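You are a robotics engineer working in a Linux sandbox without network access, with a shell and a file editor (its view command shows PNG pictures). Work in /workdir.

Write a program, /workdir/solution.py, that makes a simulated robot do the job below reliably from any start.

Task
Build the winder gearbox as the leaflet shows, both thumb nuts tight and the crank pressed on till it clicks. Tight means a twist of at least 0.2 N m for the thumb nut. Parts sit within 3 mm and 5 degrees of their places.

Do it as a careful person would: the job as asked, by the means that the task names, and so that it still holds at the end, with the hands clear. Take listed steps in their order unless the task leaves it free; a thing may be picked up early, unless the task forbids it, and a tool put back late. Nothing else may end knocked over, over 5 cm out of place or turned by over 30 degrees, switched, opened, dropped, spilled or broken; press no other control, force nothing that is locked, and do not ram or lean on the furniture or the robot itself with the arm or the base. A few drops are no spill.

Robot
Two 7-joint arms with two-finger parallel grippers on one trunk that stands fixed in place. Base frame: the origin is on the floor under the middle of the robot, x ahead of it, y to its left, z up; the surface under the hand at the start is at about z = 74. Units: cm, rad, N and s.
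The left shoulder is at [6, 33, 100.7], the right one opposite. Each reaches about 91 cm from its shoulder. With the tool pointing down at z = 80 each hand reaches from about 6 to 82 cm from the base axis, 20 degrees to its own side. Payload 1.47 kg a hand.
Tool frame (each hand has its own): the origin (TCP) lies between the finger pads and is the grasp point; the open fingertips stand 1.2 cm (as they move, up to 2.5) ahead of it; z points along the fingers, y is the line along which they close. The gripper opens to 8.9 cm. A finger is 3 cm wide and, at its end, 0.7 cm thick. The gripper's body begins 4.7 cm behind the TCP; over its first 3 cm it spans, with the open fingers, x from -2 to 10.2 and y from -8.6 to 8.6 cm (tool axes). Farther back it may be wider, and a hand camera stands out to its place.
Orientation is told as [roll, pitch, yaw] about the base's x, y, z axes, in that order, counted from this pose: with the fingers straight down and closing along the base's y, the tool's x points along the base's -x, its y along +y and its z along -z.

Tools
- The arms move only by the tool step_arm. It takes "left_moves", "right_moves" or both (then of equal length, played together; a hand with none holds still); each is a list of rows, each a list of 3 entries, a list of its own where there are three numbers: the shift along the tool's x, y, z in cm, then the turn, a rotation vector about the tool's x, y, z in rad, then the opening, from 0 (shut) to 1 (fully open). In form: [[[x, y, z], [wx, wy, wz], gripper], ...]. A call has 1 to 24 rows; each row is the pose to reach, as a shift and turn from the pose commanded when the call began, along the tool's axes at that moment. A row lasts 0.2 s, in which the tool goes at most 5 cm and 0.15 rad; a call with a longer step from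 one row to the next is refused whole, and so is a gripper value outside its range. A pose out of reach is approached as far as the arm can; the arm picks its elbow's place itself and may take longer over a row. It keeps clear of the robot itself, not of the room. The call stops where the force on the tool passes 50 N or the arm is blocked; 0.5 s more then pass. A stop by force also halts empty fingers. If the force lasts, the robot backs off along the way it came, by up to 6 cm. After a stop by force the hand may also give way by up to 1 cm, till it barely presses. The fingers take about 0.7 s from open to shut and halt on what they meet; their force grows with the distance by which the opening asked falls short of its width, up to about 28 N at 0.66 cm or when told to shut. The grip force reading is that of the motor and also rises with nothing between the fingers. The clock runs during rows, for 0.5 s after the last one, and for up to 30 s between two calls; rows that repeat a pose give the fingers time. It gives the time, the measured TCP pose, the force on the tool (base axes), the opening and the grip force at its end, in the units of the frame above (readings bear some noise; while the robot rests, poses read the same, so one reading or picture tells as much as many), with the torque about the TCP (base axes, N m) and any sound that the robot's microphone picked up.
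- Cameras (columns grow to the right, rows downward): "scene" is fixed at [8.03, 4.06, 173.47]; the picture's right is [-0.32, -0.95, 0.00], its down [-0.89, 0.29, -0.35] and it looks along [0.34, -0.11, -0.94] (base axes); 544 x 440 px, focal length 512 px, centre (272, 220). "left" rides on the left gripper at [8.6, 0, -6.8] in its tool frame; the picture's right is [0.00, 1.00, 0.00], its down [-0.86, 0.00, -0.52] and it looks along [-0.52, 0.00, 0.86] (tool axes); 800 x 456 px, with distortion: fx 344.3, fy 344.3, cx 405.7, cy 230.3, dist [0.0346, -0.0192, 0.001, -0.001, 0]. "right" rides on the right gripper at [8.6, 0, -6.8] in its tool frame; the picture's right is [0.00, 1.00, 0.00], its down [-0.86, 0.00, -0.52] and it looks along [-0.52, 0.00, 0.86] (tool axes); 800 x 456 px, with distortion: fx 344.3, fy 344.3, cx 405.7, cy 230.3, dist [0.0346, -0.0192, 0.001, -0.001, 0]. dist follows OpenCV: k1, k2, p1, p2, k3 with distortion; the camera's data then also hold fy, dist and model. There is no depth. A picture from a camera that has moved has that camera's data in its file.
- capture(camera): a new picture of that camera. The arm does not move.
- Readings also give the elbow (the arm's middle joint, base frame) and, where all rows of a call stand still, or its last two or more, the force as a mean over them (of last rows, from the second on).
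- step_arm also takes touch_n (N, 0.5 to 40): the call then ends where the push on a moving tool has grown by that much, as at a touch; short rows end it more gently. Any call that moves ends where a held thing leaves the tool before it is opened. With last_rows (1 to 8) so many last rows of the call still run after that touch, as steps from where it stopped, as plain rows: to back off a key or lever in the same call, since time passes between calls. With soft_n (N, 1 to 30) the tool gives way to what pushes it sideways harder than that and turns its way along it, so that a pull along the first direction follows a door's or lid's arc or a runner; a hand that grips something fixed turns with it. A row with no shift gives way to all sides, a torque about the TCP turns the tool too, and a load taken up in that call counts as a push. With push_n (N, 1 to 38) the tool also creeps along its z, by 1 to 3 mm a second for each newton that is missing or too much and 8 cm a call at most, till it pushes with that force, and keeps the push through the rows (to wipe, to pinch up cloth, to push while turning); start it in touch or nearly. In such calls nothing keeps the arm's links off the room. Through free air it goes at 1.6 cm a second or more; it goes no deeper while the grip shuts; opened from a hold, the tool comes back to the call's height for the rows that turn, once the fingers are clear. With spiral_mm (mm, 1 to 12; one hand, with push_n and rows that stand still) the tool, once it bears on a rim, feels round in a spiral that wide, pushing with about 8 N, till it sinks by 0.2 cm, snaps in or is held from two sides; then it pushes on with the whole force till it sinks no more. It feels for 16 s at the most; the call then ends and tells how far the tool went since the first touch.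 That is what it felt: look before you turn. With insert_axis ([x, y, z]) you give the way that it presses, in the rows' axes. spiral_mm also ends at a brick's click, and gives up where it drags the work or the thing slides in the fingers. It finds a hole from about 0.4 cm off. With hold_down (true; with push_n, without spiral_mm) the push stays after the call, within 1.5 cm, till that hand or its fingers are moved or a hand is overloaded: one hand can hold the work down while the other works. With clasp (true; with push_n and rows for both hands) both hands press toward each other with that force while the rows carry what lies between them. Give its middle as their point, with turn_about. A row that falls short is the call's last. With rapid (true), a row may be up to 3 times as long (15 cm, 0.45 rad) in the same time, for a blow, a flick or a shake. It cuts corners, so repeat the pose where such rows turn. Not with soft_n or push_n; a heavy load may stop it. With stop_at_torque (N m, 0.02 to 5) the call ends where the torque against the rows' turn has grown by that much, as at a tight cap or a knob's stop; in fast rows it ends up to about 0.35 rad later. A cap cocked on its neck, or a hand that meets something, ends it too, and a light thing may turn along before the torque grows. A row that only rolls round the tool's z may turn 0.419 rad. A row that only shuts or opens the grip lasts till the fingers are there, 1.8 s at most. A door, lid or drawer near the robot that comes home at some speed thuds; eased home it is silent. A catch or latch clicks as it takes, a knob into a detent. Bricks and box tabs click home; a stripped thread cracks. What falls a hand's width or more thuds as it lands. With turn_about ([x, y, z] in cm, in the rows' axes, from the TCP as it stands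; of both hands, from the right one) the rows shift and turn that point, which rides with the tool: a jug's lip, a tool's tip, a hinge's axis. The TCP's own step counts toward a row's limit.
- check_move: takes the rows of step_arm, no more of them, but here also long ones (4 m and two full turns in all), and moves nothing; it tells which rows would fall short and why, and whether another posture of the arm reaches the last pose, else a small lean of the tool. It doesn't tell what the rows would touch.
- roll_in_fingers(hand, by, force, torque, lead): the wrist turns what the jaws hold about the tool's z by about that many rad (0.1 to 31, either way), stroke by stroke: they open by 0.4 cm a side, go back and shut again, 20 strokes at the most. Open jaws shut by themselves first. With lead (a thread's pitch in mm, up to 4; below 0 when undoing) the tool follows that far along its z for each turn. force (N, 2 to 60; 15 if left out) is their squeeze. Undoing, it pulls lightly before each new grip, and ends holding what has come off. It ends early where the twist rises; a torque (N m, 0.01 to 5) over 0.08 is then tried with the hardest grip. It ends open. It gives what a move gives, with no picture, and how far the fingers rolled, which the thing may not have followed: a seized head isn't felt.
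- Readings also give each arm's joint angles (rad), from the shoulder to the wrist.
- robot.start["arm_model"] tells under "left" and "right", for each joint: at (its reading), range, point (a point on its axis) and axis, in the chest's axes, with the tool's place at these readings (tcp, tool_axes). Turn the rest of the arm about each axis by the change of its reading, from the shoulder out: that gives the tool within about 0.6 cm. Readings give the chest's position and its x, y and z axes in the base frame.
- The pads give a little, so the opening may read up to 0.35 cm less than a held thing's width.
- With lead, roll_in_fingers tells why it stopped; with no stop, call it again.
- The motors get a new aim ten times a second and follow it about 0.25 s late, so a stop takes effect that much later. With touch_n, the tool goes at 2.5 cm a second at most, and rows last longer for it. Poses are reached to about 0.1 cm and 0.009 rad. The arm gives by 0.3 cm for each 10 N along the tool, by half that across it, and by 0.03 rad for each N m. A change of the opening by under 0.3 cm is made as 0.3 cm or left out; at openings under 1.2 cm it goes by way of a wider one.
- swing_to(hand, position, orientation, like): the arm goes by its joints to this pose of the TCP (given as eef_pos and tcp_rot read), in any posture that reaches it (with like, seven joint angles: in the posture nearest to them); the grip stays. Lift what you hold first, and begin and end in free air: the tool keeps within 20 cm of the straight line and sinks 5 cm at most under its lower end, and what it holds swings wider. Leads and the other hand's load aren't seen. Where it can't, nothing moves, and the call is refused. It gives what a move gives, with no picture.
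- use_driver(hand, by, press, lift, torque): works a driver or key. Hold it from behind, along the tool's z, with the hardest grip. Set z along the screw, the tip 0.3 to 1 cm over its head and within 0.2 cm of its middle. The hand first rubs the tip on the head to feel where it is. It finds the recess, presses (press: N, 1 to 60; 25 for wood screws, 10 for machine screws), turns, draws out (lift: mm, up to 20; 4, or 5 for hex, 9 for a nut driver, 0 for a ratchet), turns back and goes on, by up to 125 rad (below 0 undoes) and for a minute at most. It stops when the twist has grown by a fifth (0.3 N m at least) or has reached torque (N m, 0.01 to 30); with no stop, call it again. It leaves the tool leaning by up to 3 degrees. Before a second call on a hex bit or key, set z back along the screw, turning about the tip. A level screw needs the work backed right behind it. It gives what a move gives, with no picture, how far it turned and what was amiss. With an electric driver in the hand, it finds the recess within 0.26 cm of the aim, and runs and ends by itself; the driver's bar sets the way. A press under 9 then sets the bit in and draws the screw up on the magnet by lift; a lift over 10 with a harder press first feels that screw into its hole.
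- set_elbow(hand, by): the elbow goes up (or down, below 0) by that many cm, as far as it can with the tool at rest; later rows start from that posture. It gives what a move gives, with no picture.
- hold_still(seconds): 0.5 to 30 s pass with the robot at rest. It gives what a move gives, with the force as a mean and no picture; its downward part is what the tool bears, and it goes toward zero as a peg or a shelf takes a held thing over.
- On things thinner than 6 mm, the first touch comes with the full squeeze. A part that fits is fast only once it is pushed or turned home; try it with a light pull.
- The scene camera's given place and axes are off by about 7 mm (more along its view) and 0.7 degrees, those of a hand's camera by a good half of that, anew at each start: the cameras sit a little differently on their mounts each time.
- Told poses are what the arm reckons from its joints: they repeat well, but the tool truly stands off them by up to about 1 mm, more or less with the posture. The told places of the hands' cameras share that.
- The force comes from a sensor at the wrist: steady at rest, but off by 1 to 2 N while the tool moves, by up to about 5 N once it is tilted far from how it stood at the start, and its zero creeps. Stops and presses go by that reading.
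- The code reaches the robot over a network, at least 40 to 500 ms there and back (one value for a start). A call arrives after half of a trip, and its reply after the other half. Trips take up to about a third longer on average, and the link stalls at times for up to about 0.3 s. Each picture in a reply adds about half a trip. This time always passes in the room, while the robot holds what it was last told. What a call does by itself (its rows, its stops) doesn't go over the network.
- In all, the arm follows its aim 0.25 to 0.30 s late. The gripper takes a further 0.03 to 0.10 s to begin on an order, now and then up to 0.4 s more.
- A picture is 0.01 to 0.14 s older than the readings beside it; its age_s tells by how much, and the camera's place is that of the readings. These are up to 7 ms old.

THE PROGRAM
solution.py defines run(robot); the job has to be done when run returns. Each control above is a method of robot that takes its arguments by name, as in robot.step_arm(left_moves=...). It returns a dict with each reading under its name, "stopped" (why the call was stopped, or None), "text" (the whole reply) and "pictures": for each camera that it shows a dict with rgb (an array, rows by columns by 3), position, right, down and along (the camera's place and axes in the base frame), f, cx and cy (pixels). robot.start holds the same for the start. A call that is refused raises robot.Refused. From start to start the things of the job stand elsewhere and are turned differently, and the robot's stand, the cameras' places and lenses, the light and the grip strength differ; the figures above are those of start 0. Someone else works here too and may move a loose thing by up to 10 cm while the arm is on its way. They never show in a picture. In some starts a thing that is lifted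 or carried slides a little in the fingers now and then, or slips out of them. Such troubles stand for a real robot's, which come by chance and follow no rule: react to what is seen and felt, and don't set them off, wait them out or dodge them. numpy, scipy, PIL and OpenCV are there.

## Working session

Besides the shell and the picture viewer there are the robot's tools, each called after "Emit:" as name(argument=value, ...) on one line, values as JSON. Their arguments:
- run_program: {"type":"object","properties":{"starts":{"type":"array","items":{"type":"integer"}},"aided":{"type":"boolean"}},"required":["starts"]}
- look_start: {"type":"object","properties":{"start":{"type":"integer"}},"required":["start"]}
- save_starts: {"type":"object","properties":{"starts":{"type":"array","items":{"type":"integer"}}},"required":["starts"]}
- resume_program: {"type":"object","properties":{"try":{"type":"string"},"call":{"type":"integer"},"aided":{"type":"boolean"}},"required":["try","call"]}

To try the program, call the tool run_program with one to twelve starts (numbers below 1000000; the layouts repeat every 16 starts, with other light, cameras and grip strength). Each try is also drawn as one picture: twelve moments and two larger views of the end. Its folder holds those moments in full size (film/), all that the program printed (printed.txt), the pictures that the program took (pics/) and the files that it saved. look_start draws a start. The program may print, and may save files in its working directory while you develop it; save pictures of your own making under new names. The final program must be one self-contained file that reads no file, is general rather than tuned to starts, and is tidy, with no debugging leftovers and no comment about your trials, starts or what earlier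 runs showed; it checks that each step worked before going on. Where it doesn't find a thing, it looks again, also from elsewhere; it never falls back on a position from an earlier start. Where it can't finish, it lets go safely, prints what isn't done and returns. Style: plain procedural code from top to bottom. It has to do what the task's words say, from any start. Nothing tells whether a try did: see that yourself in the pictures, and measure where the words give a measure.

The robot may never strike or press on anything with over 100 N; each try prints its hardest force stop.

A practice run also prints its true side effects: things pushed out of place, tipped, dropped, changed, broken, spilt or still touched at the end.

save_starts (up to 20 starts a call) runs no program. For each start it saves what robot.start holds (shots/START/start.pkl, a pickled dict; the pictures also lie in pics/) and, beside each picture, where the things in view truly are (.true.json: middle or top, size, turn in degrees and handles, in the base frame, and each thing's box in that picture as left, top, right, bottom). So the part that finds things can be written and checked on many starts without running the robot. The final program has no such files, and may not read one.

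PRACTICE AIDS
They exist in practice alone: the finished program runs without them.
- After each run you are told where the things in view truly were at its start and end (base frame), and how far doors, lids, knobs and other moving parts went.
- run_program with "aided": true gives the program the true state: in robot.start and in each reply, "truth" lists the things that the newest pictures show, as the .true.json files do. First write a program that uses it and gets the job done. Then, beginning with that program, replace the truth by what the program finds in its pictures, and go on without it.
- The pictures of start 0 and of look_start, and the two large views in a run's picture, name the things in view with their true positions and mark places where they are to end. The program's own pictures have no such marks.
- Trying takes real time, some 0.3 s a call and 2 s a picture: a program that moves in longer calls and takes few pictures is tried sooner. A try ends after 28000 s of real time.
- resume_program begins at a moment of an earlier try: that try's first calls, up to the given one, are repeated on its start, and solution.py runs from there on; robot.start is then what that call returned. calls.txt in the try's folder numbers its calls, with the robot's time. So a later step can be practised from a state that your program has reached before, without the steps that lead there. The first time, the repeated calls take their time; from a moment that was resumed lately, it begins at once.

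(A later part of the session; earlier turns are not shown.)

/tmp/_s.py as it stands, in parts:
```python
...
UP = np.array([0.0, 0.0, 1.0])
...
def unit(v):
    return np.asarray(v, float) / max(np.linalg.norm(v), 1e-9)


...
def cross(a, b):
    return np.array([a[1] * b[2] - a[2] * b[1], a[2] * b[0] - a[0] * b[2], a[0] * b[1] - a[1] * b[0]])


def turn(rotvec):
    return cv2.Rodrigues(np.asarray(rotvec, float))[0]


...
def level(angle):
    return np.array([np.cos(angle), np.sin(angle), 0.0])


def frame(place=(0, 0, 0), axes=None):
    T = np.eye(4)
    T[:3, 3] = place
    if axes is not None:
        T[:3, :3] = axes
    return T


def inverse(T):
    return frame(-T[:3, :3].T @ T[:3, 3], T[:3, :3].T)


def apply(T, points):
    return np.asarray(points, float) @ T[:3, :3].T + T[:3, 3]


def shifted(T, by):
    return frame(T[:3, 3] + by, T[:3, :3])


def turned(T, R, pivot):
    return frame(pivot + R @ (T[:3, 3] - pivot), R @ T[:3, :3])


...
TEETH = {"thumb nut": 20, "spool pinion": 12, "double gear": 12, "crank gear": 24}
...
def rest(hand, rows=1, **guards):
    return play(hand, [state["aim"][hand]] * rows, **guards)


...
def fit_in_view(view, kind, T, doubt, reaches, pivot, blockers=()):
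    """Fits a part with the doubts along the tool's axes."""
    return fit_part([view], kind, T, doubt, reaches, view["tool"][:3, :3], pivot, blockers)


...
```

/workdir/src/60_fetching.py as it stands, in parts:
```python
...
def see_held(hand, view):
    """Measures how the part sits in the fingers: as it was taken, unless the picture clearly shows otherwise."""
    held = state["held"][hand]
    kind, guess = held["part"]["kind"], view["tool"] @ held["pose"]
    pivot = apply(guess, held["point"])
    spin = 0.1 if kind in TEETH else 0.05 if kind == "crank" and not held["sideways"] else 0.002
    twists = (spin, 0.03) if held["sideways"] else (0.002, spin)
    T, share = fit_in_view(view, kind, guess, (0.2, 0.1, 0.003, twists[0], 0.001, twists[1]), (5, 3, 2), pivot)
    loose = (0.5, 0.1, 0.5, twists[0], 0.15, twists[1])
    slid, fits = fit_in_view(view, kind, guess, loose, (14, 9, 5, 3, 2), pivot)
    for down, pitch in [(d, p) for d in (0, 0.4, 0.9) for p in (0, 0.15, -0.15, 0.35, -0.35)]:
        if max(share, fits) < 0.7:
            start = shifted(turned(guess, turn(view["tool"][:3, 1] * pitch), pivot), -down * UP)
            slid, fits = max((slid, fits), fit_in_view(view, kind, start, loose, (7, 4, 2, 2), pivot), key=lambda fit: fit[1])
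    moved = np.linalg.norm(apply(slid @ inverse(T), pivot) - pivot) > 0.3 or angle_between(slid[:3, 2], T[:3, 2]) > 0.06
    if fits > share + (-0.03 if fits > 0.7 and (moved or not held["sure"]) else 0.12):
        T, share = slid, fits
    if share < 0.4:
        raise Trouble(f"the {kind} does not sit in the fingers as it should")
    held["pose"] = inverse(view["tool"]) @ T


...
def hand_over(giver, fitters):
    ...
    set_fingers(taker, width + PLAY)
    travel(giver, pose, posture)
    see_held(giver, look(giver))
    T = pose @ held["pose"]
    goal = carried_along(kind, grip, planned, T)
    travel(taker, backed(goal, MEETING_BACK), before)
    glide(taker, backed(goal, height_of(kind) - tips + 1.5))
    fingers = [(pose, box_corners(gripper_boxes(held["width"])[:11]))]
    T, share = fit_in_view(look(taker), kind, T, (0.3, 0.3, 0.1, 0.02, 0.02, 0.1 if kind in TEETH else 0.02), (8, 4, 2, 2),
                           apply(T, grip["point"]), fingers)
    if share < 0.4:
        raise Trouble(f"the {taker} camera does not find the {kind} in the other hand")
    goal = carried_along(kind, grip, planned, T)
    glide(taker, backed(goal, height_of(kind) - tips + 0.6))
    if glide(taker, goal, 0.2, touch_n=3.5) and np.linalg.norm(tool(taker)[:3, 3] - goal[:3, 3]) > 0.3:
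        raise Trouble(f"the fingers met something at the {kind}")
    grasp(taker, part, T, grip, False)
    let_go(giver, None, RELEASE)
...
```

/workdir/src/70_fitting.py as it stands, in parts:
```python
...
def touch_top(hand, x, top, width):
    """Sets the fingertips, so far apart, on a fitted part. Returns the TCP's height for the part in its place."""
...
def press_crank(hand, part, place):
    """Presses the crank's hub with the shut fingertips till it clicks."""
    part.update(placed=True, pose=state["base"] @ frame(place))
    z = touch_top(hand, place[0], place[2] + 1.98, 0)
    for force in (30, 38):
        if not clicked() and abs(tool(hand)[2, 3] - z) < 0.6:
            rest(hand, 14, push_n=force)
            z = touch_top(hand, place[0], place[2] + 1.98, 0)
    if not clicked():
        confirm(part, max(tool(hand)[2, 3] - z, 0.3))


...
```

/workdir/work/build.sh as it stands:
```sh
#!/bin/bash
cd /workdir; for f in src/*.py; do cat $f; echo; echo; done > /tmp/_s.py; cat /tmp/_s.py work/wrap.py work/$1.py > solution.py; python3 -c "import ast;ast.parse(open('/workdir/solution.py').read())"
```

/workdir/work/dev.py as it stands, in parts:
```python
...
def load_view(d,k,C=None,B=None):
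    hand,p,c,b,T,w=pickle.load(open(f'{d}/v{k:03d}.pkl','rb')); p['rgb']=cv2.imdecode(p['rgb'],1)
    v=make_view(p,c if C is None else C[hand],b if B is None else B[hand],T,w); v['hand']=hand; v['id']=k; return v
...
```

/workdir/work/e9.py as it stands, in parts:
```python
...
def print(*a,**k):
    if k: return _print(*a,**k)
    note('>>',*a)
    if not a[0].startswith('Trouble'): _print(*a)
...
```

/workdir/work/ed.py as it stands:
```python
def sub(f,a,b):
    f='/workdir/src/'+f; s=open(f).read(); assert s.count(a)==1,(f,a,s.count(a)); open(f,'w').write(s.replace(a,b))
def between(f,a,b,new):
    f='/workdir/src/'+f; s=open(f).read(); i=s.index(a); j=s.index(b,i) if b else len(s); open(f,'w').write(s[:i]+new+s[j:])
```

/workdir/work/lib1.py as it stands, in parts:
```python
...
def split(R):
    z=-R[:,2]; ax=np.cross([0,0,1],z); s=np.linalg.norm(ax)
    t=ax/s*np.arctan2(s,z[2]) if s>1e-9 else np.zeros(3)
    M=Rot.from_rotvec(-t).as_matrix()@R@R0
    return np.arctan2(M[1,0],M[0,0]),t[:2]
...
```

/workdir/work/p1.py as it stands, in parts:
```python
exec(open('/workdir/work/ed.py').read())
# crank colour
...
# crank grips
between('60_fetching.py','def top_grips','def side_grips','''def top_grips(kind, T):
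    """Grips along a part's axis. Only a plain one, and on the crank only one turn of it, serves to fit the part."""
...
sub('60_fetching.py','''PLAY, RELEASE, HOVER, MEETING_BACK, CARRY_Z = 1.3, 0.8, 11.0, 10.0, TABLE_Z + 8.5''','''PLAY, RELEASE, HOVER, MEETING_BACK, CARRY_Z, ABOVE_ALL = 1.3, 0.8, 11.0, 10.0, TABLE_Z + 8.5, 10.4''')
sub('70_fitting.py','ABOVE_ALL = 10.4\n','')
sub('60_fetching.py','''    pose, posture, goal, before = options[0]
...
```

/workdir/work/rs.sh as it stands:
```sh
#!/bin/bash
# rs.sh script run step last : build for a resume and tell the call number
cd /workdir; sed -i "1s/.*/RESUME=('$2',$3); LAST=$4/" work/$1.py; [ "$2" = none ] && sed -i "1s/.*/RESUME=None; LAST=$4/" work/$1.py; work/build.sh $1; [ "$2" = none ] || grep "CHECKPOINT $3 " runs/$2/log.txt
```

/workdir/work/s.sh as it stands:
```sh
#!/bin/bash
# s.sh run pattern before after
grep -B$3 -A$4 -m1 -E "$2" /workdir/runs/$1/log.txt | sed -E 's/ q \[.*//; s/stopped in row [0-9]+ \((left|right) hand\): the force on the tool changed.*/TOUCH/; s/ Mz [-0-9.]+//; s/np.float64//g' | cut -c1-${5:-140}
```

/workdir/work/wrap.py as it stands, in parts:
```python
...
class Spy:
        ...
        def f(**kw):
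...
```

Emit:
resume_program(try="032_start38", call=435)

```text
start 38: the program ran to its end; ended at 1071 s after 88 calls; force stops 0; side effects: none; picture: runs/033_start38/film.png
truly, at the start (base frame, cm): crank gear middle [66.5, 11.5, 78.2], turned -142.0 degrees; double gear middle [54.3, 21.6, 77.0], turned -13.0 degrees; spool pinion middle [88.9, 18.0, 77.0], turned -157.0 degrees; ball bearing middle [64.9, -34.5, 74.4], turned -46.0 degrees; ball bearing middle [58.1, -36.4, 74.4], turned 11.0 degrees; ball bearing middle [76.7, -39.7, 74.4], turned -104.0 degrees; ball bearing middle [58.1, 2.2, 74.4], turned -178.0 degrees; ball bearing middle [79.8, -5.3, 74.4], turned 157.0 degrees; ball bearing middle [79.8, -24.0, 74.4], turned 28.0 degrees; bearing plate middle [51.8, -13.1, 74.4], turned 125.0 degrees; spacer tube middle [52.3, 1.4, 76.0], turned -48.0 degrees; spacer tube middle [66.7, 30.9, 76.0], turned -179.0 degrees; thumb nut middle [61.8, -26.7, 74.6], turned -167.0 degrees; thumb nut middle [79.4, -15.9, 74.6], turned -9.0 degrees; crank middle [54.8, 12.1, 74.9], turned 147.0 degrees; gear holder middle [70.0, 16.3, 74.7], turned -98.0 degrees
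truly, at the end (base frame, cm): crank gear middle [68.5, -3.3, 79.3], turned 146.0 degrees; double gear middle [68.5, -6.9, 78.3], turned -83.0 degrees; spool pinion middle [68.5, -10.6, 78.3], turned -69.0 degrees; ball bearing middle [68.5, -3.3, 75.9], turned -155.0 degrees; ball bearing middle [68.5, -3.3, 80.8], turned 44.0 degrees; ball bearing middle [68.6, -10.6, 75.9], turned 134.0 degrees; ball bearing middle [68.5, -10.6, 80.8], turned -138.0 degrees; ball bearing middle [68.5, -6.9, 80.8], turned -32.0 degrees; bearing plate middle [68.5, -6.9, 80.4], turned 90.0 degrees; spacer tube middle [68.6, -15.1, 78.0], turned 102.0 degrees; spacer tube middle [68.5, 1.3, 78.0], turned 2.0 degrees; thumb nut middle [68.5, -15.1, 81.5], turned 2.0 degrees; thumb nut middle [68.5, 1.3, 81.5], turned -3.0 degrees; crank middle [68.5, -5.3, 84.3], turned -89.0 degrees; brown mailer right inner wall middle [59.5, 44.8, 74.1], turned to 0.0 degrees (shut 90.0, open 0.0); red bracket middle [64.0, 36.2, 75.0], turned -98.0 degrees
truly, parts that move: brown mailer right front ear turns from 90 (shut) to 0 (open) degrees: -0 at the start, -0 to -0 on the way, -0 at the end; brown mailer right inner wall turns from 90 (shut) to 0 (open) degrees: 0 at the start, 0 to 0 on the way, 0 at the end
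The gearbox is built: both thumb nuts are tight and the crank has clicked.
```

```bash
cd /workdir && grep -E "^>>|CPU" runs/033_start38/log.txt | uniq -c; work/s.sh 033_start38 "FIT crank \[" 0 30 170; work/rs.sh e9 032_start35 14 15
```

```text
      1 >> The gearbox is built: both thumb nuts are tight and the crank has clicked.
      1 CPU 7.730096864
FIT crank [-3.63  0.    8.  ] right
  #505 1044s swin r [61.56, -2.92, 87.5] [0.002, 0.0, -1.566] F [-0.3, -0.7, -0.7] w 2.01   
  view 85 right
   held was [-0.492  0.     3.027] [-0. -0. -1.] 3.141 tool-aim [0.05 0.05 0.05]
     fit crank 0.89 [-0.524  0.034  3.027] [-0. -0. -1.] -3.126
     fit crank 0.9 [-0.525  0.035  3.033] [-0.007 -0.    -1.   ] -3.126
   held now [-0.525  0.035  3.033] [-0.007 -0.    -1.   ] -3.126
   base moves [0.035 0.13 ] -0.0017
  #507 1046s step r [68.53, -2.68, 87.41] [-0.002, -0.009, -1.548] F [-0.3, -0.4, -0.7] w 2.01   
  #508 1047s step r [68.53, -2.68, 86.71] [-0.002, -0.01, -1.548] F [-0.4, -0.1, -0.4] w 2.01 {'touch_n': 4}  
   goal [68.546 -2.682 85.029]
  #509 1051s step r [68.52, -2.64, 85.18] [-0.002, -0.009, -1.548] F [-0.6, -0.2, 0.4] w 2.01 {'touch_n': 3} TOUCH
  #510 1052s step r [68.52, -2.65, 85.17] [-0.002, -0.009, -1.548] F [-0.3, -0.1, -0.3] w 3.32   
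  #511 1053s step r [68.52, -2.67, 87.62] [-0.002, -0.009, -1.548] F [-0.4, -0.3, -0.3] w 3.32   
  #512 1054s step r [68.51, -2.67, 87.6] [-0.002, -0.009, -1.548] F [-0.3, -0.2, -0.1] w 0.0   
  #513 1055s step r [68.6, -3.21, 87.64] [0.004, 0.002, -1.548] F [-0.5, -0.2, -0.2] w 0.0   
  #514 1056s step r [68.6, -3.23, 87.11] [0.004, 0.002, -1.548] F [-0.3, 0.0, -0.2] w 0.0 {'touch_n': 4}  
  #515 1058s step r [68.62, -3.22, 86.51] [0.004, 0.002, -1.548] F [-0.4, -0.2, 0.6] w 0.0 {'touch_n': 3} TOUCH
  #516 1062s step r [68.84, -3.15, 86.41] [0.014, 0.0, -1.548] F [-11.1, -5.2, 29.9] w 0.0 {'push_n': 30}  heard: snap
  #517 1062s step r [68.8, -3.18, 86.42] [0.011, 0.0, -1.548] F [-3.7, -2.0, 15.1] w 0.0   
  #518 1063s step r [68.65, -3.21, 86.38] [0.005, 0.003, -1.548] F [-1.7, -1.6, 14.3] w 0.0   
  #519 1064s step r [68.56, -3.22, 86.4] [0.0, 0.005, -1.548] F [0.0, -0.6, 6.6] w 0.0 {'touch_n': 4}  
  #520 1066s step r [68.53, -3.23, 86.42] [-0.005, 0.002, -1.548] F [-0.2, 0.2, 1.0] w 0.0 {'touch_n': 3} TOUCH
  #521 1067s step r [68.39, -3.29, 86.84] [-0.012, -0.002, -1.548] F [-0.2, -0.2, 0.0] w 0.0   
>> The gearbox is built: both thumb nuts are tight and the crank has clicked.
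  #522 1069s swin r [54.42, -21.56, 109.09] [-0.084, -0.014, -3.126] F [-0.5, -0.2, -0.4] w 0.0   
  #523 1071s swin r [33.01, -33.0, 104.02] [-0.002, -0.001, 1.569] F [-0.7, -0.3, -0.2] w 0.0   
CHECKPOINT end call 523
CPU 7.730096864
CHECKPOINT 14 call 442
```

Emit:
resume_program(try="032_start35", call=442)

```text
start 35: the program ran to its end; ended at 1084 s after 43 calls; force stops 0; side effects: none; picture: runs/034_start35/film.png
truly, at the start (base frame, cm): crank gear middle [55.7, 22.0, 78.2], turned 23.0 degrees; double gear middle [47.2, -10.1, 77.0], turned -170.0 degrees; spool pinion middle [44.7, 23.0, 77.0], turned -168.0 degrees; ball bearing middle [50.3, -23.5, 74.4], turned -36.0 degrees; ball bearing middle [63.0, -21.3, 74.4], turned 175.0 degrees; ball bearing middle [55.4, -34.5, 74.4], turned 64.0 degrees; ball bearing middle [43.7, -22.4, 74.4], turned -2.0 degrees; ball bearing middle [73.8, -34.3, 74.4], turned -84.0 degrees; ball bearing middle [60.8, -32.7, 74.4], turned 64.0 degrees; bearing plate middle [44.4, 9.3, 74.4], turned -78.0 degrees; spacer tube middle [72.7, 20.9, 76.0], turned -50.0 degrees; spacer tube middle [59.3, 34.1, 76.0], turned 82.0 degrees; thumb nut middle [71.6, -5.7, 74.6], turned 51.0 degrees; thumb nut middle [45.8, -33.3, 74.6], turned -127.0 degrees; crank middle [45.9, 30.7, 74.9], turned -91.0 degrees; gear holder middle [60.2, 15.8, 74.7], turned -88.0 degrees
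truly, at the end (base frame, cm): crank gear middle [58.5, -3.4, 79.3], turned -141.0 degrees; double gear middle [58.5, -6.9, 78.3], turned 164.0 degrees; spool pinion middle [58.5, -10.5, 78.3], turned 33.0 degrees; ball bearing middle [58.5, -10.5, 75.9], turned 171.0 degrees; ball bearing middle [58.5, -6.9, 80.8], turned 74.0 degrees; ball bearing middle [58.5, -3.3, 75.9], turned -123.0 degrees; ball bearing middle [58.5, -3.4, 80.8], turned 105.0 degrees; ball bearing middle [58.5, -10.6, 80.8], turned -106.0 degrees; bearing plate middle [58.5, -6.9, 80.4], turned -90.0 degrees; spacer tube middle [58.5, -15.1, 78.0], turned 25.0 degrees; spacer tube middle [58.5, 1.3, 78.0], turned -98.0 degrees; thumb nut middle [58.5, -15.1, 81.5], turned 118.0 degrees; thumb nut middle [58.5, 1.3, 81.5], turned 149.0 degrees; crank middle [58.5, -5.4, 84.3], turned -90.0 degrees; red bracket middle [54.0, 36.2, 75.0], turned -98.0 degrees; blue pulley middle [62.5, 43.2, 75.0], turned -90.0 degrees
truly, parts that move: brown mailer right front ear turns from 90 (shut) to 0 (open) degrees: -0 at the start, -0 to -0 on the way, -0 at the end; brown mailer right inner wall turns from 90 (shut) to 0 (open) degrees: 0 at the start, 0 to 0 on the way, 0 at the end
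The gearbox is built: both thumb nuts are tight and the crank has clicked.
```

```bash
cd /workdir && cat > work/p2.py <<'EOF'
exec(open('/workdir/work/ed.py').read())
sub('70_fitting.py','''            rest(hand, 14, push_n=force)
            z = touch_top(hand, place[0], place[2] + 1.98, 0)
''','''            rest(hand, 14, push_n=force)
            rest(hand, 10, push_n=1.5)
''')
EOF
python work/p2.py; work/s.sh 034_start35 "FIT crank \[" 0 8 170; work/rs.sh e9 032_start41 14 15
```

```text
FIT crank [-3.63  0.    8.  ] right
  #467 1052s swin r [51.54, -2.76, 87.4] [0.002, 0.002, -1.571] F [-0.2, 0.2, 0.3] w 2.05   
  view 83 right
   held was [-0.518  0.     2.991] [ 0.001  0.    -1.   ] -3.141 tool-aim [ 0.023  0.042 -0.021]
     fit crank 0.31 [-0.529 -0.003  2.991] [ 0.001  0.    -1.   ] 3.14
     fit crank 0.96 [-0.473 -0.011  3.038] [-0.119  0.006 -0.993] 3.034
   held now [-0.473 -0.011  3.038] [-0.119  0.006 -0.993] 3.034
   base moves [-0.064  0.041] -0.0002
  #469 1054s step r [58.64, -2.46, 87.42] [0.01, -0.121, -1.679] F [0.4, 0.1, 0.3] w 2.05   
CHECKPOINT 14 call 377
```

Emit:
resume_program(try="032_start41", call=377)

```text
start 41: the program ran to its end; ended at 1126 s after 62 calls; force stops 0; side effects: none; picture: runs/035_start41/film.png
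truly, at the start (base frame, cm): crank gear middle [60.9, 33.6, 77.9], turned -70.0 degrees; double gear middle [43.1, -6.0, 77.0], turned -126.0 degrees; spool pinion middle [62.9, 8.9, 77.0], turned -93.0 degrees; ball bearing middle [47.1, -27.9, 74.4], turned 175.0 degrees; ball bearing middle [44.4, -13.3, 74.4], turned -5.0 degrees; ball bearing middle [53.1, -26.9, 74.4], turned -59.0 degrees; ball bearing middle [64.7, -11.8, 74.4], turned -14.0 degrees; ball bearing middle [60.6, -22.7, 74.4], turned -141.0 degrees; ball bearing middle [36.7, -26.0, 74.4], turned 154.0 degrees; bearing plate middle [42.6, 10.5, 74.4], turned 96.0 degrees; spacer tube middle [34.1, 5.3, 76.0], turned -82.0 degrees; spacer tube middle [62.3, -7.4, 76.0], turned -43.0 degrees; thumb nut middle [34.0, -12.3, 74.6], turned -73.0 degrees; thumb nut middle [70.6, -43.7, 74.6], turned 137.0 degrees; crank middle [42.7, 29.0, 74.9], turned -88.0 degrees; gearbox base middle [53.5, -7.0, 77.8], turned -90.0 degrees
truly, at the end (base frame, cm): crank gear middle [53.6, -3.5, 79.3], turned 110.0 degrees; double gear middle [53.6, -7.0, 78.3], turned -163.0 degrees; spool pinion middle [53.6, -10.6, 78.4], turned -61.0 degrees; ball bearing middle [53.6, -7.0, 80.8], turned 172.0 degrees; ball bearing middle [53.6, -10.6, 75.9], turned -39.0 degrees; ball bearing middle [53.6, -10.7, 80.8], turned 104.0 degrees; ball bearing middle [53.6, -3.4, 75.9], turned 44.0 degrees; ball bearing middle [53.6, -3.5, 80.8], turned -15.0 degrees; bearing plate middle [53.6, -7.0, 80.4], turned 90.0 degrees; spacer tube middle [53.6, 1.2, 78.0], turned 140.0 degrees; spacer tube middle [53.6, -15.2, 78.0], turned 108.0 degrees; thumb nut middle [53.6, -15.2, 81.5], turned -23.0 degrees; thumb nut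 middle [53.6, 1.2, 81.5], turned -156.0 degrees; crank middle [53.6, -5.5, 84.3], turned -90.0 degrees; red bracket middle [49.0, 36.2, 75.0], turned -98.0 degrees; gear holder middle [54.3, 17.9, 74.7], turned -90.0 degrees
truly, parts that move: brown mailer right front ear turns from 90 (shut) to 0 (open) degrees: -0 at the start, -0 to -0 on the way, -0 at the end; brown mailer right inner wall turns from 90 (shut) to 0 (open) degrees: 0 at the start, 0 to 0 on the way, 0 at the end
The gearbox is built: both thumb nuts are tight and the crank has clicked.
```

```bash
cd /workdir; ls runs | tail -4; grep -E "^>>|CPU|PICK|HAND|PUT|FIT" runs/035_start41/log.txt | cut -c1-150 | uniq -c; work/s.sh 035_start41 "FIT crank \[" 0 30 170
```

```text
032_start43
033_start38
034_start35
035_start41
      1 PICK crank [45.039 31.157 75.144] [-1.    -0.02  -0.024] -1.55 left hand over (4.2, 0, 3.9) 0.9 -3.12 [0. 0. 0.]
      1 HAND OVER
      1 >> Trouble: the crank does not sit in the fingers as it should.
      1 HAND OVER
      1 >> Trouble: the crank does not sit in the fingers as it should.
      1 PUT DOWN
      1 PICK crank [37.876 -3.941 75.   ] [-0.518  0.856  0.   ] -2.597 right hand over (4.2, 0, 3.9) 0.1 2.11 [0. 0. 0.]
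      1 HAND OVER
      1 FIT crank [-3.63  0.    8.  ] left
      1 >> The gearbox is built: both thumb nuts are tight and the crank has clicked.
      1 CPU 5.492750161
FIT crank [-3.63  0.    8.  ] left
  #425 1097s swin l [46.57, -2.85, 87.41] [0.002, 0.002, -1.567] F [-0.1, 0.4, -0.4] w 1.99   
  view 72 left
   held was [-0.526  0.     3.016] [-0.001 -0.    -1.   ] -3.139 tool-aim [ 0.058 -0.016  0.006]
     fit crank 0.67 [-0.59   0.     3.016] [-0.001  0.    -1.   ] -3.137
     fit crank 0.96 [-0.535  0.035  3.046] [-0.084 -0.    -0.996] -3.129
   held now [-0.535  0.035  3.046] [-0.084 -0.    -0.996] -3.129
   base moves [ 0.016 -0.072] -0.0024
  #427 1100s step l [53.53, -2.64, 87.39] [0.003, -0.082, -1.564] F [-0.5, 0.5, -0.7] w 1.99   
  #428 1101s step l [53.51, -2.63, 86.65] [0.002, -0.082, -1.564] F [-0.2, 0.0, -0.7] w 1.99 {'touch_n': 4}  
   goal [53.541 -2.614 84.99 ]
  #429 1105s step l [53.57, -2.57, 85.35] [0.002, -0.082, -1.564] F [-0.3, 0.1, -0.4] w 1.99 {'touch_n': 3} TOUCH
  #430 1106s step l [53.58, -2.59, 85.43] [0.003, -0.082, -1.564] F [-0.3, 0.2, -0.3] w 3.29   
  #431 1108s step l [53.55, -2.59, 87.66] [0.003, -0.082, -1.564] F [-0.2, 0.6, -1.1] w 3.29   
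  #432 1109s step l [53.56, -2.61, 87.73] [0.003, -0.082, -1.564] F [-0.2, 0.2, -0.5] w 0.0   
  #433 1110s step l [53.64, -3.34, 87.68] [0.004, 0.0, -1.562] F [0.3, 0.4, 0.1] w 0.0   
  #434 1112s step l [53.64, -3.42, 87.15] [0.004, -0.002, -1.562] F [-0.3, 0.4, -0.4] w 0.0 {'touch_n': 4}  
  #435 1115s step l [53.6, -3.41, 86.55] [0.002, -0.002, -1.564] F [-0.1, 0.3, -0.1] w 0.0 {'touch_n': 3} TOUCH
  #436 1118s step l [53.75, -3.43, 86.39] [0.007, 0.0, -1.562] F [-11.3, 10.2, 31.2] w 0.0 {'push_n': 30}  heard: snap
  #437 1122s step l [53.57, -3.39, 86.4] [0.0, 0.0, -1.562] F [-0.6, 0.4, 2.1] w 0.0 {'push_n': 1.5}  
  #438 1123s step l [53.55, -3.37, 86.68] [0.0, 0.0, -1.562] F [-0.3, 0.2, -0.5] w 0.0   
>> The gearbox is built: both thumb nuts are tight and the crank has clicked.
  #439 1126s swin l [32.98, 39.99, 104.06] [-0.002, -0.003, -1.569] F [-0.4, 0.4, -0.6] w 0.0   
CHECKPOINT end call 439
CPU 5.492750161
```

```bash
cd /workdir && work/s.sh 035_start41 "HAND OVER" 6 75 130 | grep -v "  fit crank 0.[0-3]"; cat work/t5.py
```

```text
  view 63 left
   at [44.972 31.109 74.981] [-1.    -0.019 -0.017] -1.551
  #384 1019s step l [41.13, 26.82, 78.95] [-0.002, -0.002, -3.124] F [-0.1, 0.2, -0.5] w 2.83   
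  #385 1022s step l [41.12, 26.8, 76.6] [-0.002, 0.0, -3.124] F [-0.3, 0.2, -0.5] w 2.83 {'touch_n': 3.5}  
  #386 1023s step l [41.12, 26.8, 76.63] [-0.002, 0.0, -3.124] F [-0.4, 0.6, -0.2] w 1.48   
  #387 1025s step l [41.13, 26.85, 85.29] [-0.002, 0.0, -3.124] F [-0.5, 0.4, -0.7] w 1.48   
HAND OVER
  view 64 left
   held was [ 3.915 -4.194  1.64 ] [-1.    -0.     0.017] 1.57 tool-aim [0.028 0.062 0.053]
>> Trouble: the crank does not sit in the fingers as it should.
  #389 1028s step l [41.16, 26.84, 87.14] [-0.002, 0.0, -3.124] F [-0.1, 0.1, -1.0] w 1.48   
HAND OVER
  view 65 left
   held was [ 3.915 -4.194  1.64 ] [-1.    -0.     0.017] 1.57 tool-aim [0.076 0.038 0.081]
>> Trouble: the crank does not sit in the fingers as it should.
PUT DOWN
  #391 1031s swin l [32.86, -2.67, 87.9] [0.056, -0.018, 2.114] F [-1.6, 0.9, -1.0] w 1.48   
  #392 1033s step l [32.33, -2.71, 79.97] [0.056, -0.018, 2.114] F [-0.3, 0.2, -1.1] w 1.48   
  view 66 left
   held was [ 3.915 -4.194  1.64 ] [-1.    -0.     0.017] 1.57 tool-aim [0.01  0.091 0.044]
     fit crank 0.43 [ 4.024 -3.897  2.806] [-0.99  -0.124 -0.073] 1.7
     fit crank 0.52 [ 3.982 -3.876  2.849] [-0.99  -0.136 -0.033] 1.709
     fit crank 0.49 [ 3.984 -3.929  2.79 ] [-0.992 -0.123 -0.025] 1.695
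   held now [ 3.982 -3.876  2.849] [-0.99  -0.136 -0.033] 1.709
  #394 1035s step l [32.39, -3.15, 79.99] [0.054, 0.03, 2.25] F [-0.5, 0.2, -0.5] w 1.48   
  #395 1037s step l [32.44, -3.18, 78.53] [0.054, 0.028, 2.248] F [-0.3, 0.3, -0.5] w 1.48 {'touch_n': 3}  
  #396 1040s step l [32.41, -3.17, 78.12] [0.054, 0.03, 2.248] F [-0.7, 0.3, 0.5] w 1.48 {'touch_n': 2} TOUCH
  #397 1041s step l [32.42, -3.16, 78.12] [0.054, 0.03, 2.248] F [-0.1, 0.0, -0.3] w 2.83   
  #398 1043s step l [32.51, -2.98, 80.63] [0.054, 0.03, 2.25] F [-0.2, -0.1, -1.3] w 2.83   
  #399 1045s step l [32.75, -2.51, 89.13] [0.054, 0.026, 2.257] F [-0.3, 0.4, -0.7] w 2.83   
PICK crank [37.876 -3.941 75.   ] [-0.518  0.856  0.   ] -2.597 right hand over (4.2, 0, 3.9) 0.1 2.11 [0. 0. 0.]
  #400 1049s swin l [32.97, 40.02, 104.02] [0.005, 0.0, -1.567] F [-0.5, 0.1, -0.4] w 2.83   
  #401 1050s step r [33.0, -32.99, 104.03] [-0.002, 0.0, 1.571] F [-0.2, 0.6, 0.1] w 2.83   
  #402 1052s swin r [38.05, -16.9, 101.23] [0.014, -0.089, 1.85] F [-0.1, 1.0, 0.2] w 2.83   
exec(open('/workdir/work/dev.py').read())
import sys
def raw(run,k):
    v=load_view('/workdir/runs/'+run,k); im=(v['rgb'][:,:,::-1].clip(0,1)**0.8*255).astype(np.uint8); im=cv2.resize(im,(600,342)); cv2.putText(im,run+' '+str(k),(2,14),0,0.5,(0,255,255)); return im
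a=sys.argv[1:]; grid([raw(a[i],int(a[i+1])) for i in range(0,len(a),2)],2)
```

```bash
cd /workdir && python work/t5.py 035_start41 63 035_start41 64 035_start41 65 035_start41 66
```

```text
(no output)
```

View /workdir/work/m.png

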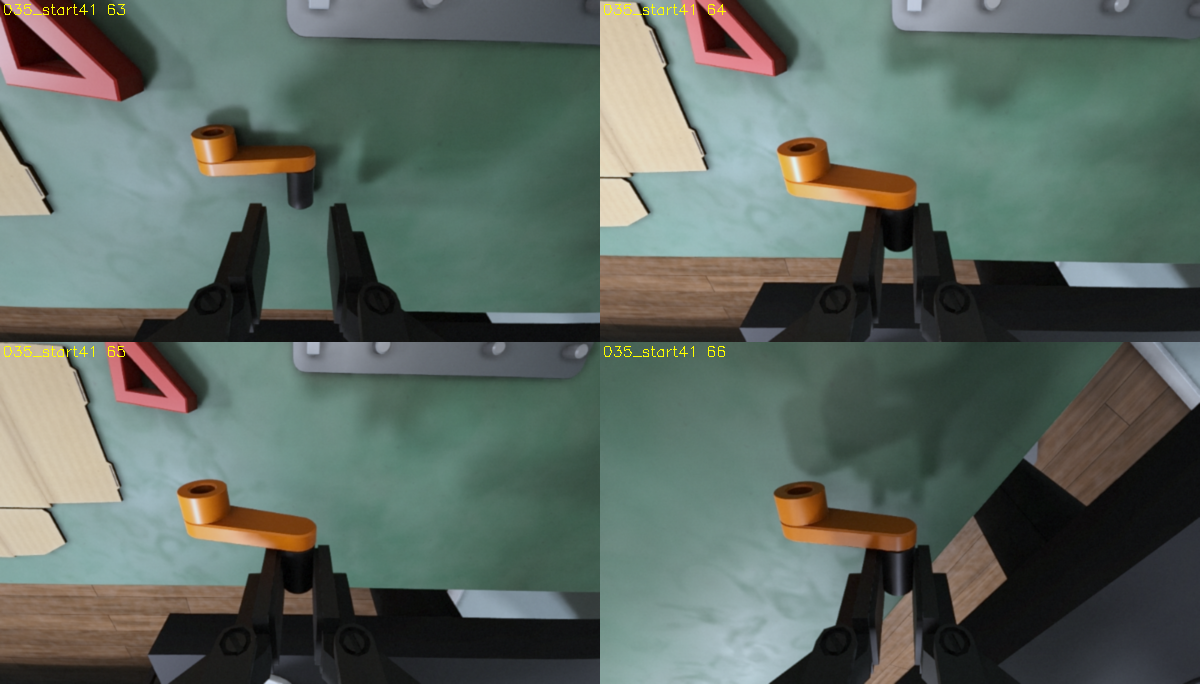

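```bash
cd /workdir && awk '/CHECKPOINT 14 /{f=1} f' runs/032_start41/log.txt | sed -E 's/ q \[.*//; s/stopped in row [0-9]+ \((left|right) hand\): the force on the tool changed.*/TOUCH/; s/ Mz [-0-9.]+//; s/np.float64//g' | cut -c1-150 | grep -v "  fit crank 0.[0-3]" | sed -n 12,50p
cat > work/t8.py <<'EOF'
exec(open('/workdir/work/dev.py').read())
import re,sys
def vecs(l): return [np.array([float(x) for x in m.split()]) for m in re.findall(r'\[([-0-9. e]+)\]',l)]
for d in sorted(glob.glob('/workdir/runs/032_start*')+glob.glob('/workdir/runs/035_start*')):
    L=open(d+'/log.txt').read().split('\n'); on=False; out=[]
    for i,l in enumerate(L):
        if 'CHECKPOINT 14' in l: on=True
        m=re.match(r'  view (\d+) (\w+)',l)
        if on and m and 'held was' in L[i+1]:
            p,z=vecs(L[i+1])[:2]; h=float(L[i+1].split(']')[2].split()[0])
            if abs(z[0])<0.9: continue
            x=unit(level(h)-z*(level(h)@z)); pose=frame(p,np.array([x,cross(z,x),z]).T)
            v=load_view(d,int(m.group(1))); g=v['tool']@pose; piv=apply(g,(4.2,0,3.9)); r=[]
            for spin,rolls in ((0.002,[0]),(0.1,[0]),(0.1,[0,0.3,-0.3])):
                T,s=max([fit_in_view(v,'crank',turned(g,turn(v['tool'][:3,0]*ro),piv),(0.5,0.1,0.5,spin,0.15,0.03),(14,9,5,3,2),piv) for ro in rolls],key=lambda f:f[1])
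                P=inverse(v['tool'])@T; r.append((round(s,2),round(P[2,0],2),apply(P,(4.2,0,3.9)).round(2).tolist()))
            print(d[-11:],m.group(1),*[str(x).replace('np.float64','') for x in r])
EOF
python work/t8.py
```

```text
  #385 1022s step l [41.19, 26.78, 76.65] [0.003, 0.003, -3.128] F [-0.5, 0.2, -0.5] w 2.83 {'touch_n': 3.5}  
  #386 1023s step l [41.18, 26.78, 76.64] [0.003, 0.003, -3.128] F [-0.5, 0.4, -0.3] w 1.48   
  #387 1025s step l [41.16, 26.8, 85.21] [0.003, 0.003, -3.128] F [-0.4, 0.3, -0.8] w 1.48   
HAND OVER
  view 64 left
   held was [ 3.883 -4.193  1.619] [-1.     0.     0.021] 1.57 tool-aim [0.05  0.047 0.018]
     fit crank 0.47 [ 4.052 -3.843  2.401] [-0.99  -0.085 -0.117] 1.662
     fit crank 0.41 [ 4.103 -3.853  2.237] [-0.992 -0.082 -0.095] 1.659
     fit crank 0.41 [ 4.091 -3.822  2.299] [-0.99  -0.087 -0.112] 1.666
     fit crank 0.56 [ 3.945 -3.947  2.395] [-0.994 -0.107 -0.004] 1.678
     fit crank 0.53 [ 3.921 -3.92   2.461] [-0.993 -0.116 -0.009] 1.688
     fit crank 0.57 [ 3.894 -3.949  2.507] [-0.993 -0.114 -0.001] 1.685
     fit crank 0.56 [ 3.896 -3.943  2.452] [-0.993 -0.113  0.023] 1.683
     fit crank 0.45 [ 3.873 -4.148  2.63 ] [-1.    -0.002 -0.021] 1.574
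   held now [ 3.894 -3.949  2.507] [-0.993 -0.114 -0.001] 1.685
  #389 1028s step r [33.03, -32.98, 103.99] [0.0, 0.002, 1.572] F [-0.2, 0.7, 0.3] w 3.31   
  #390 1031s swin l [42.08, 9.93, 85.08] [-0.215, -1.07, -1.835] F [-0.3, 0.4, -0.6] w 0.0  stopped (left hand): the held thing left the tool 
>> Trouble: the crank has slipped out of the fingers.
  #391 1032s step l [42.06, 9.95, 90.88] [-0.213, -1.068, -1.833] F [0.2, 0.2, -0.7] w 0.0   
SEARCH ['crank']
  #392 1035s swin l [42.08, 9.96, 92.97] [0.0, 0.0, -1.573] F [-0.3, 0.0, -1.0] w 0.0   
  view 65 left
  #394 1038s swin l [30.27, 1.27, 93.3] [-0.426, 0.511, 3.026] F [-0.5, 0.4, -0.7] w 0.0   
  view 66 left
  #396 1043s swin l [42.12, 9.91, 93.03] [0.0, -0.002, 1.571] F [-0.6, 0.4, -0.7] w 0.0   
  view 67 left
   candidates crank [65, 66, 67] [(0.85, 37.3, 10.0, 75.1, 0.96), (0.5, 37.3, 10.1, 75.2, -0.07)]
PICK crank [35.545  9.885 74.314] [0.284 0.037 0.958] 0.059 left fit (0, 0, 0.5) 3.4 1.37 [-0.038  0.288  0.   ]
  #398 1047s step l [42.09, 9.89, 93.03] [0.0, -0.004, 1.571] F [-0.5, 0.4, -0.5] w 3.29   
  #399 1048s swin l [39.42, 9.93, 87.81] [0.271, 0.092, 1.382] F [-0.7, 0.2, -0.3] w 3.29   
  view 68 left
   at [35.599  9.847 74.317] [0.271 0.018 0.962] 0.057
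  #401 1051s step l [37.89, 9.55, 82.65] [0.265, 0.071, 1.375] F [-0.2, 0.1, -0.7] w 3.29   
  view 69 left
   at [35.57   9.854 74.277] [0.283 0.024 0.959] 0.06
  #403 1053s step l [37.67, 9.51, 81.64] [0.274, 0.075, 1.377] F [-0.5, 0.1, -0.5] w 3.29   
  #404 1057s step l [36.76, 9.43, 78.51] [0.273, 0.075, 1.377] F [-0.3, 0.0, 0.3] w 3.29 {'touch_n': 3.5} TOUCH
>> Trouble: the fingers met something at the crank.
  #405 1059s step l [38.41, 9.61, 84.34] [0.278, 0.078, 1.379] F [-0.5, 0.5, -0.3] w 3.29   
032_start32 95 ((0.89), (0.0), [0.11, 0.02, 1.79]) ((0.98), (0.05), [-0.01, -0.05, 1.98]) ((0.98), (0.05), [-0.01, -0.05, 1.98])
032_start32 96 ((0.88), (0.0), [0.08, 0.01, 1.84]) ((0.98), (0.05), [-0.02, -0.06, 1.99]) ((0.98), (0.05), [-0.02, -0.06, 1.99])
032_start33 69 ((0.89), (0.0), [0.21, 0.04, 1.85]) ((0.97), (0.05), [0.09, -0.04, 2.04]) ((0.97), (0.05), [0.09, -0.04, 2.04])
032_start33 70 ((0.91), (0.0), [0.16, 0.02, 1.92]) ((0.96), (0.05), [0.06, -0.04, 2.08]) ((0.96), (0.05), [0.06, -0.04, 2.08])
032_start34 79 ((0.75), (0.0), [0.02, 0.09, 1.99]) ((0.99), (0.06), [-0.04, -0.02, 2.01]) ((0.99), (0.06), [-0.04, -0.02, 2.01])
032_start34 80 ((0.71), (0.0), [0.05, 0.12, 2.01]) ((0.98), (0.06), [-0.03, -0.01, 2.0]) ((0.98), (0.06), [-0.03, -0.01, 2.01])
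032_start35 80 ((0.87), (0.0), [0.12, 0.05, 1.69]) ((0.95), (0.06), [0.0, -0.03, 1.92]) ((0.95), (0.06), [0.0, -0.03, 1.92])
032_start35 81 ((0.8), (-0.0), [-0.1, -0.09, 2.26]) ((0.97), (-0.09), [0.07, -0.02, 1.94]) ((0.97), (-0.09), [0.07, -0.02, 1.94])
032_start36 75 ((0.89), (0.0), [0.11, 0.07, 1.81]) ((1.0), (0.06), [0.01, -0.0, 1.98]) ((1.0), (0.06), [0.01, -0.0, 1.98])
032_start36 76 ((0.92), (0.0), [0.08, 0.06, 1.78]) ((0.94), (0.04), [-0.03, -0.01, 2.0]) ((0.95), (0.05), [-0.04, -0.02, 2.01])
032_start37 64 ((0.92), (0.0), [0.13, 0.09, 1.63]) ((1.0), (0.06), [0.02, 0.01, 1.82]) ((1.0), (0.06), [0.02, 0.01, 1.82])
032_start37 65 ((0.9), (0.0), [0.13, 0.08, 1.6]) ((0.96), (0.06), [0.01, 0.0, 1.81]) ((0.96), (0.06), [-0.0, 0.0, 1.82])
032_start39 86 ((0.81), (0.0), [0.13, 0.03, 1.69]) ((0.84), (0.04), [-0.04, 0.04, 1.88]) ((0.85), (0.05), [-0.05, 0.03, 1.9])
032_start39 87 ((0.74), (0.0), [0.07, 0.11, 1.83]) ((1.0), (0.07), [-0.06, 0.03, 1.93]) ((1.0), (0.07), [-0.06, 0.03, 1.93])
032_start39 89 ((0.76), (0.0), [0.12, 0.05, 1.73]) ((1.0), (0.07), [-0.06, 0.03, 1.94]) ((1.0), (0.07), [-0.06, 0.03, 1.94])
032_start39 90 ((0.71), (0.0), [0.09, 0.11, 1.8]) ((1.0), (0.07), [-0.06, 0.03, 1.93]) ((1.0), (0.07), [-0.06, 0.03, 1.93])
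032_start39 92 ((0.81), (0.0), [0.03, 0.04, 1.82]) ((0.99), (0.07), [-0.18, 0.04, 2.05]) ((1.0), (0.07), [-0.19, 0.04, 2.07])
032_start39 98 ((0.86), (0.0), [0.07, 0.1, 1.57]) ((1.0), (0.06), [-0.04, 0.03, 1.74]) ((1.0), (0.06), [-0.04, 0.03, 1.74])
032_start39 99 ((0.92), (0.0), [0.03, 0.1, 1.54]) ((0.97), (0.05), [-0.11, 0.01, 1.77]) ((0.97), (0.05), [-0.1, 0.02, 1.77])
032_start40 61 ((0.9), (0.0), [0.11, 0.03, 1.62]) ((1.0), (0.06), [-0.0, -0.04, 1.82]) ((1.0), (0.06), [-0.0, -0.04, 1.82])
032_start40 62 ((0.89), (0.0), [0.1, 0.03, 1.59]) ((0.97), (0.05), [-0.02, -0.04, 1.82]) ((0.97), (0.05), [-0.02, -0.04, 1.82])
032_start41 64 ((0.62), (-0.0), [-0.36, -0.17, 2.59]) ((0.88), (-0.14), [-0.06, -0.02, 2.04]) ((0.88), (-0.14), [-0.06, -0.02, 2.04])
032_start42 74 ((0.86), (0.0), [0.16, 0.09, 1.48]) ((0.96), (0.06), [0.03, 0.02, 1.7]) ((0.96), (0.06), [0.03, 0.02, 1.7])
032_start42 75 ((0.92), (0.0), [0.14, 0.09, 1.44]) ((0.98), (0.05), [0.0, 0.0, 1.71]) ((0.98), (0.05), [0.0, 0.0, 1.71])
032_start43 73 ((0.86), (0.0), [-0.0, 0.06, 1.89]) ((0.98), (0.04), [-0.0, -0.0, 1.89]) ((0.98), (0.04), [-0.0, -0.0, 1.89])
032_start43 74 ((0.82), (-0.0), [0.17, -0.01, 1.68]) ((0.94), (0.08), [-0.04, -0.01, 1.95]) ((0.95), (0.07), [-0.04, 0.0, 1.95])
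032_start43 75 ((0.8), (-0.0), [0.27, 0.03, 1.53]) ((0.9), (0.12), [-0.05, 0.02, 1.93]) ((0.95), (0.11), [-0.06, 0.02, 1.94])
032_start43 76 ((0.81), (0.0), [0.3, 0.03, 1.5]) ((0.93), (0.12), [-0.03, 0.02, 1.91]) ((0.93), (0.12), [-0.03, 0.03, 1.91])
032_start43 106 ((0.92), (0.0), [0.22, 0.1, 1.57]) ((0.97), (0.06), [0.08, 0.01, 1.81]) ((0.97), (0.06), [0.08, 0.01, 1.81])
032_start43 107 ((0.91), (0.0), [0.18, 0.07, 1.59]) ((0.95), (0.06), [0.03, -0.02, 1.85]) ((0.96), (0.06), [0.02, -0.02, 1.86])
032_start43 114 ((0.93), (0.0), [0.21, 0.1, 1.64]) ((0.98), (0.06), [0.08, 0.02, 1.86]) ((0.98), (0.05), [0.09, 0.02, 1.85])
032_start43 115 ((0.91), (0.0), [0.18, 0.07, 1.64]) ((0.96), (0.05), [0.03, -0.01, 1.91]) ((0.96), (0.05), [0.03, -0.01, 1.91])
035_start41 64 ((0.18), (-0.0), [0.55, -0.0, 1.66]) ((0.45), (-0.24), [-0.02, 0.0, 2.18]) ((0.7), (-0.25), [0.0, -0.01, 2.16])
035_start41 65 ((0.17), (-0.0), [0.66, -0.01, 1.56]) ((0.23), (-0.18), [1.43, -0.0, 0.81]) ((0.92), (-0.25), [0.0, -0.02, 2.15])
035_start41 66 ((0.38), (-0.01), [0.0, -0.0, 2.04]) ((0.98), (-0.21), [0.07, -0.01, 1.98]) ((0.98), (-0.2), [0.07, -0.01, 1.98])
035_start41 69 ((0.92), (0.0), [0.09, 0.09, 1.52]) ((1.0), (0.06), [-0.06, -0.0, 1.78]) ((1.0), (0.06), [-0.06, -0.0, 1.78])
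035_start41 70 ((0.92), (0.0), [0.07, 0.08, 1.53]) ((0.95), (0.05), [-0.08, -0.02, 1.78]) ((0.95), (0.04), [-0.07, -0.01, 1.78])
```

```bash
cd /workdir && cat > work/p2.py <<'EOF'
exec(open('/workdir/work/ed.py').read())
sub('60_fetching.py','''    spin = 0.1 if kind in TEETH else 0.05 if kind == "crank" and not held["sideways"] else 0.002
''','''    spin = 0.1 if kind in TEETH or kind == "crank" else 0.002
''')
sub('60_fetching.py','''    for down, pitch in [(d, p) for d in (0, 0.4, 0.9) for p in (0, 0.15, -0.15, 0.35, -0.35)]:
        if max(share, fits) < 0.7:
            start = shifted(turned(guess, turn(view["tool"][:3, 1] * pitch), pivot), -down * UP)
''','''    rolls = (0, 0.3, -0.3, 0.6, -0.6) if kind == "crank" else (0,)
    for down, pitch, rolled in itertools.product((0, 0.4, 0.9), (0, 0.15, -0.15, 0.35, -0.35), rolls):
        if max(share, fits) < 0.7:
            start = shifted(turned(guess, turn(view["tool"][:3, 1] * pitch) @ turn(guess[:3, 2] * rolled), pivot), -down * UP)
''')
sub('60_fetching.py','''(0.3, 0.3, 0.1, 0.02, 0.02, 0.1 if kind in TEETH else 0.02), (8, 4, 2, 2),
                           apply(T, grip["point"]), fingers)''','''(0.3, 0.3, 0.1, 0.02, 0.02, 0.1 if kind in TEETH else 0.03),
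                           (8, 4, 2, 2), apply(T, grip["point"]), fingers)''')
EOF
python work/p2.py; work/rs.sh e9 none 0 15
```

```text
(no output)
```

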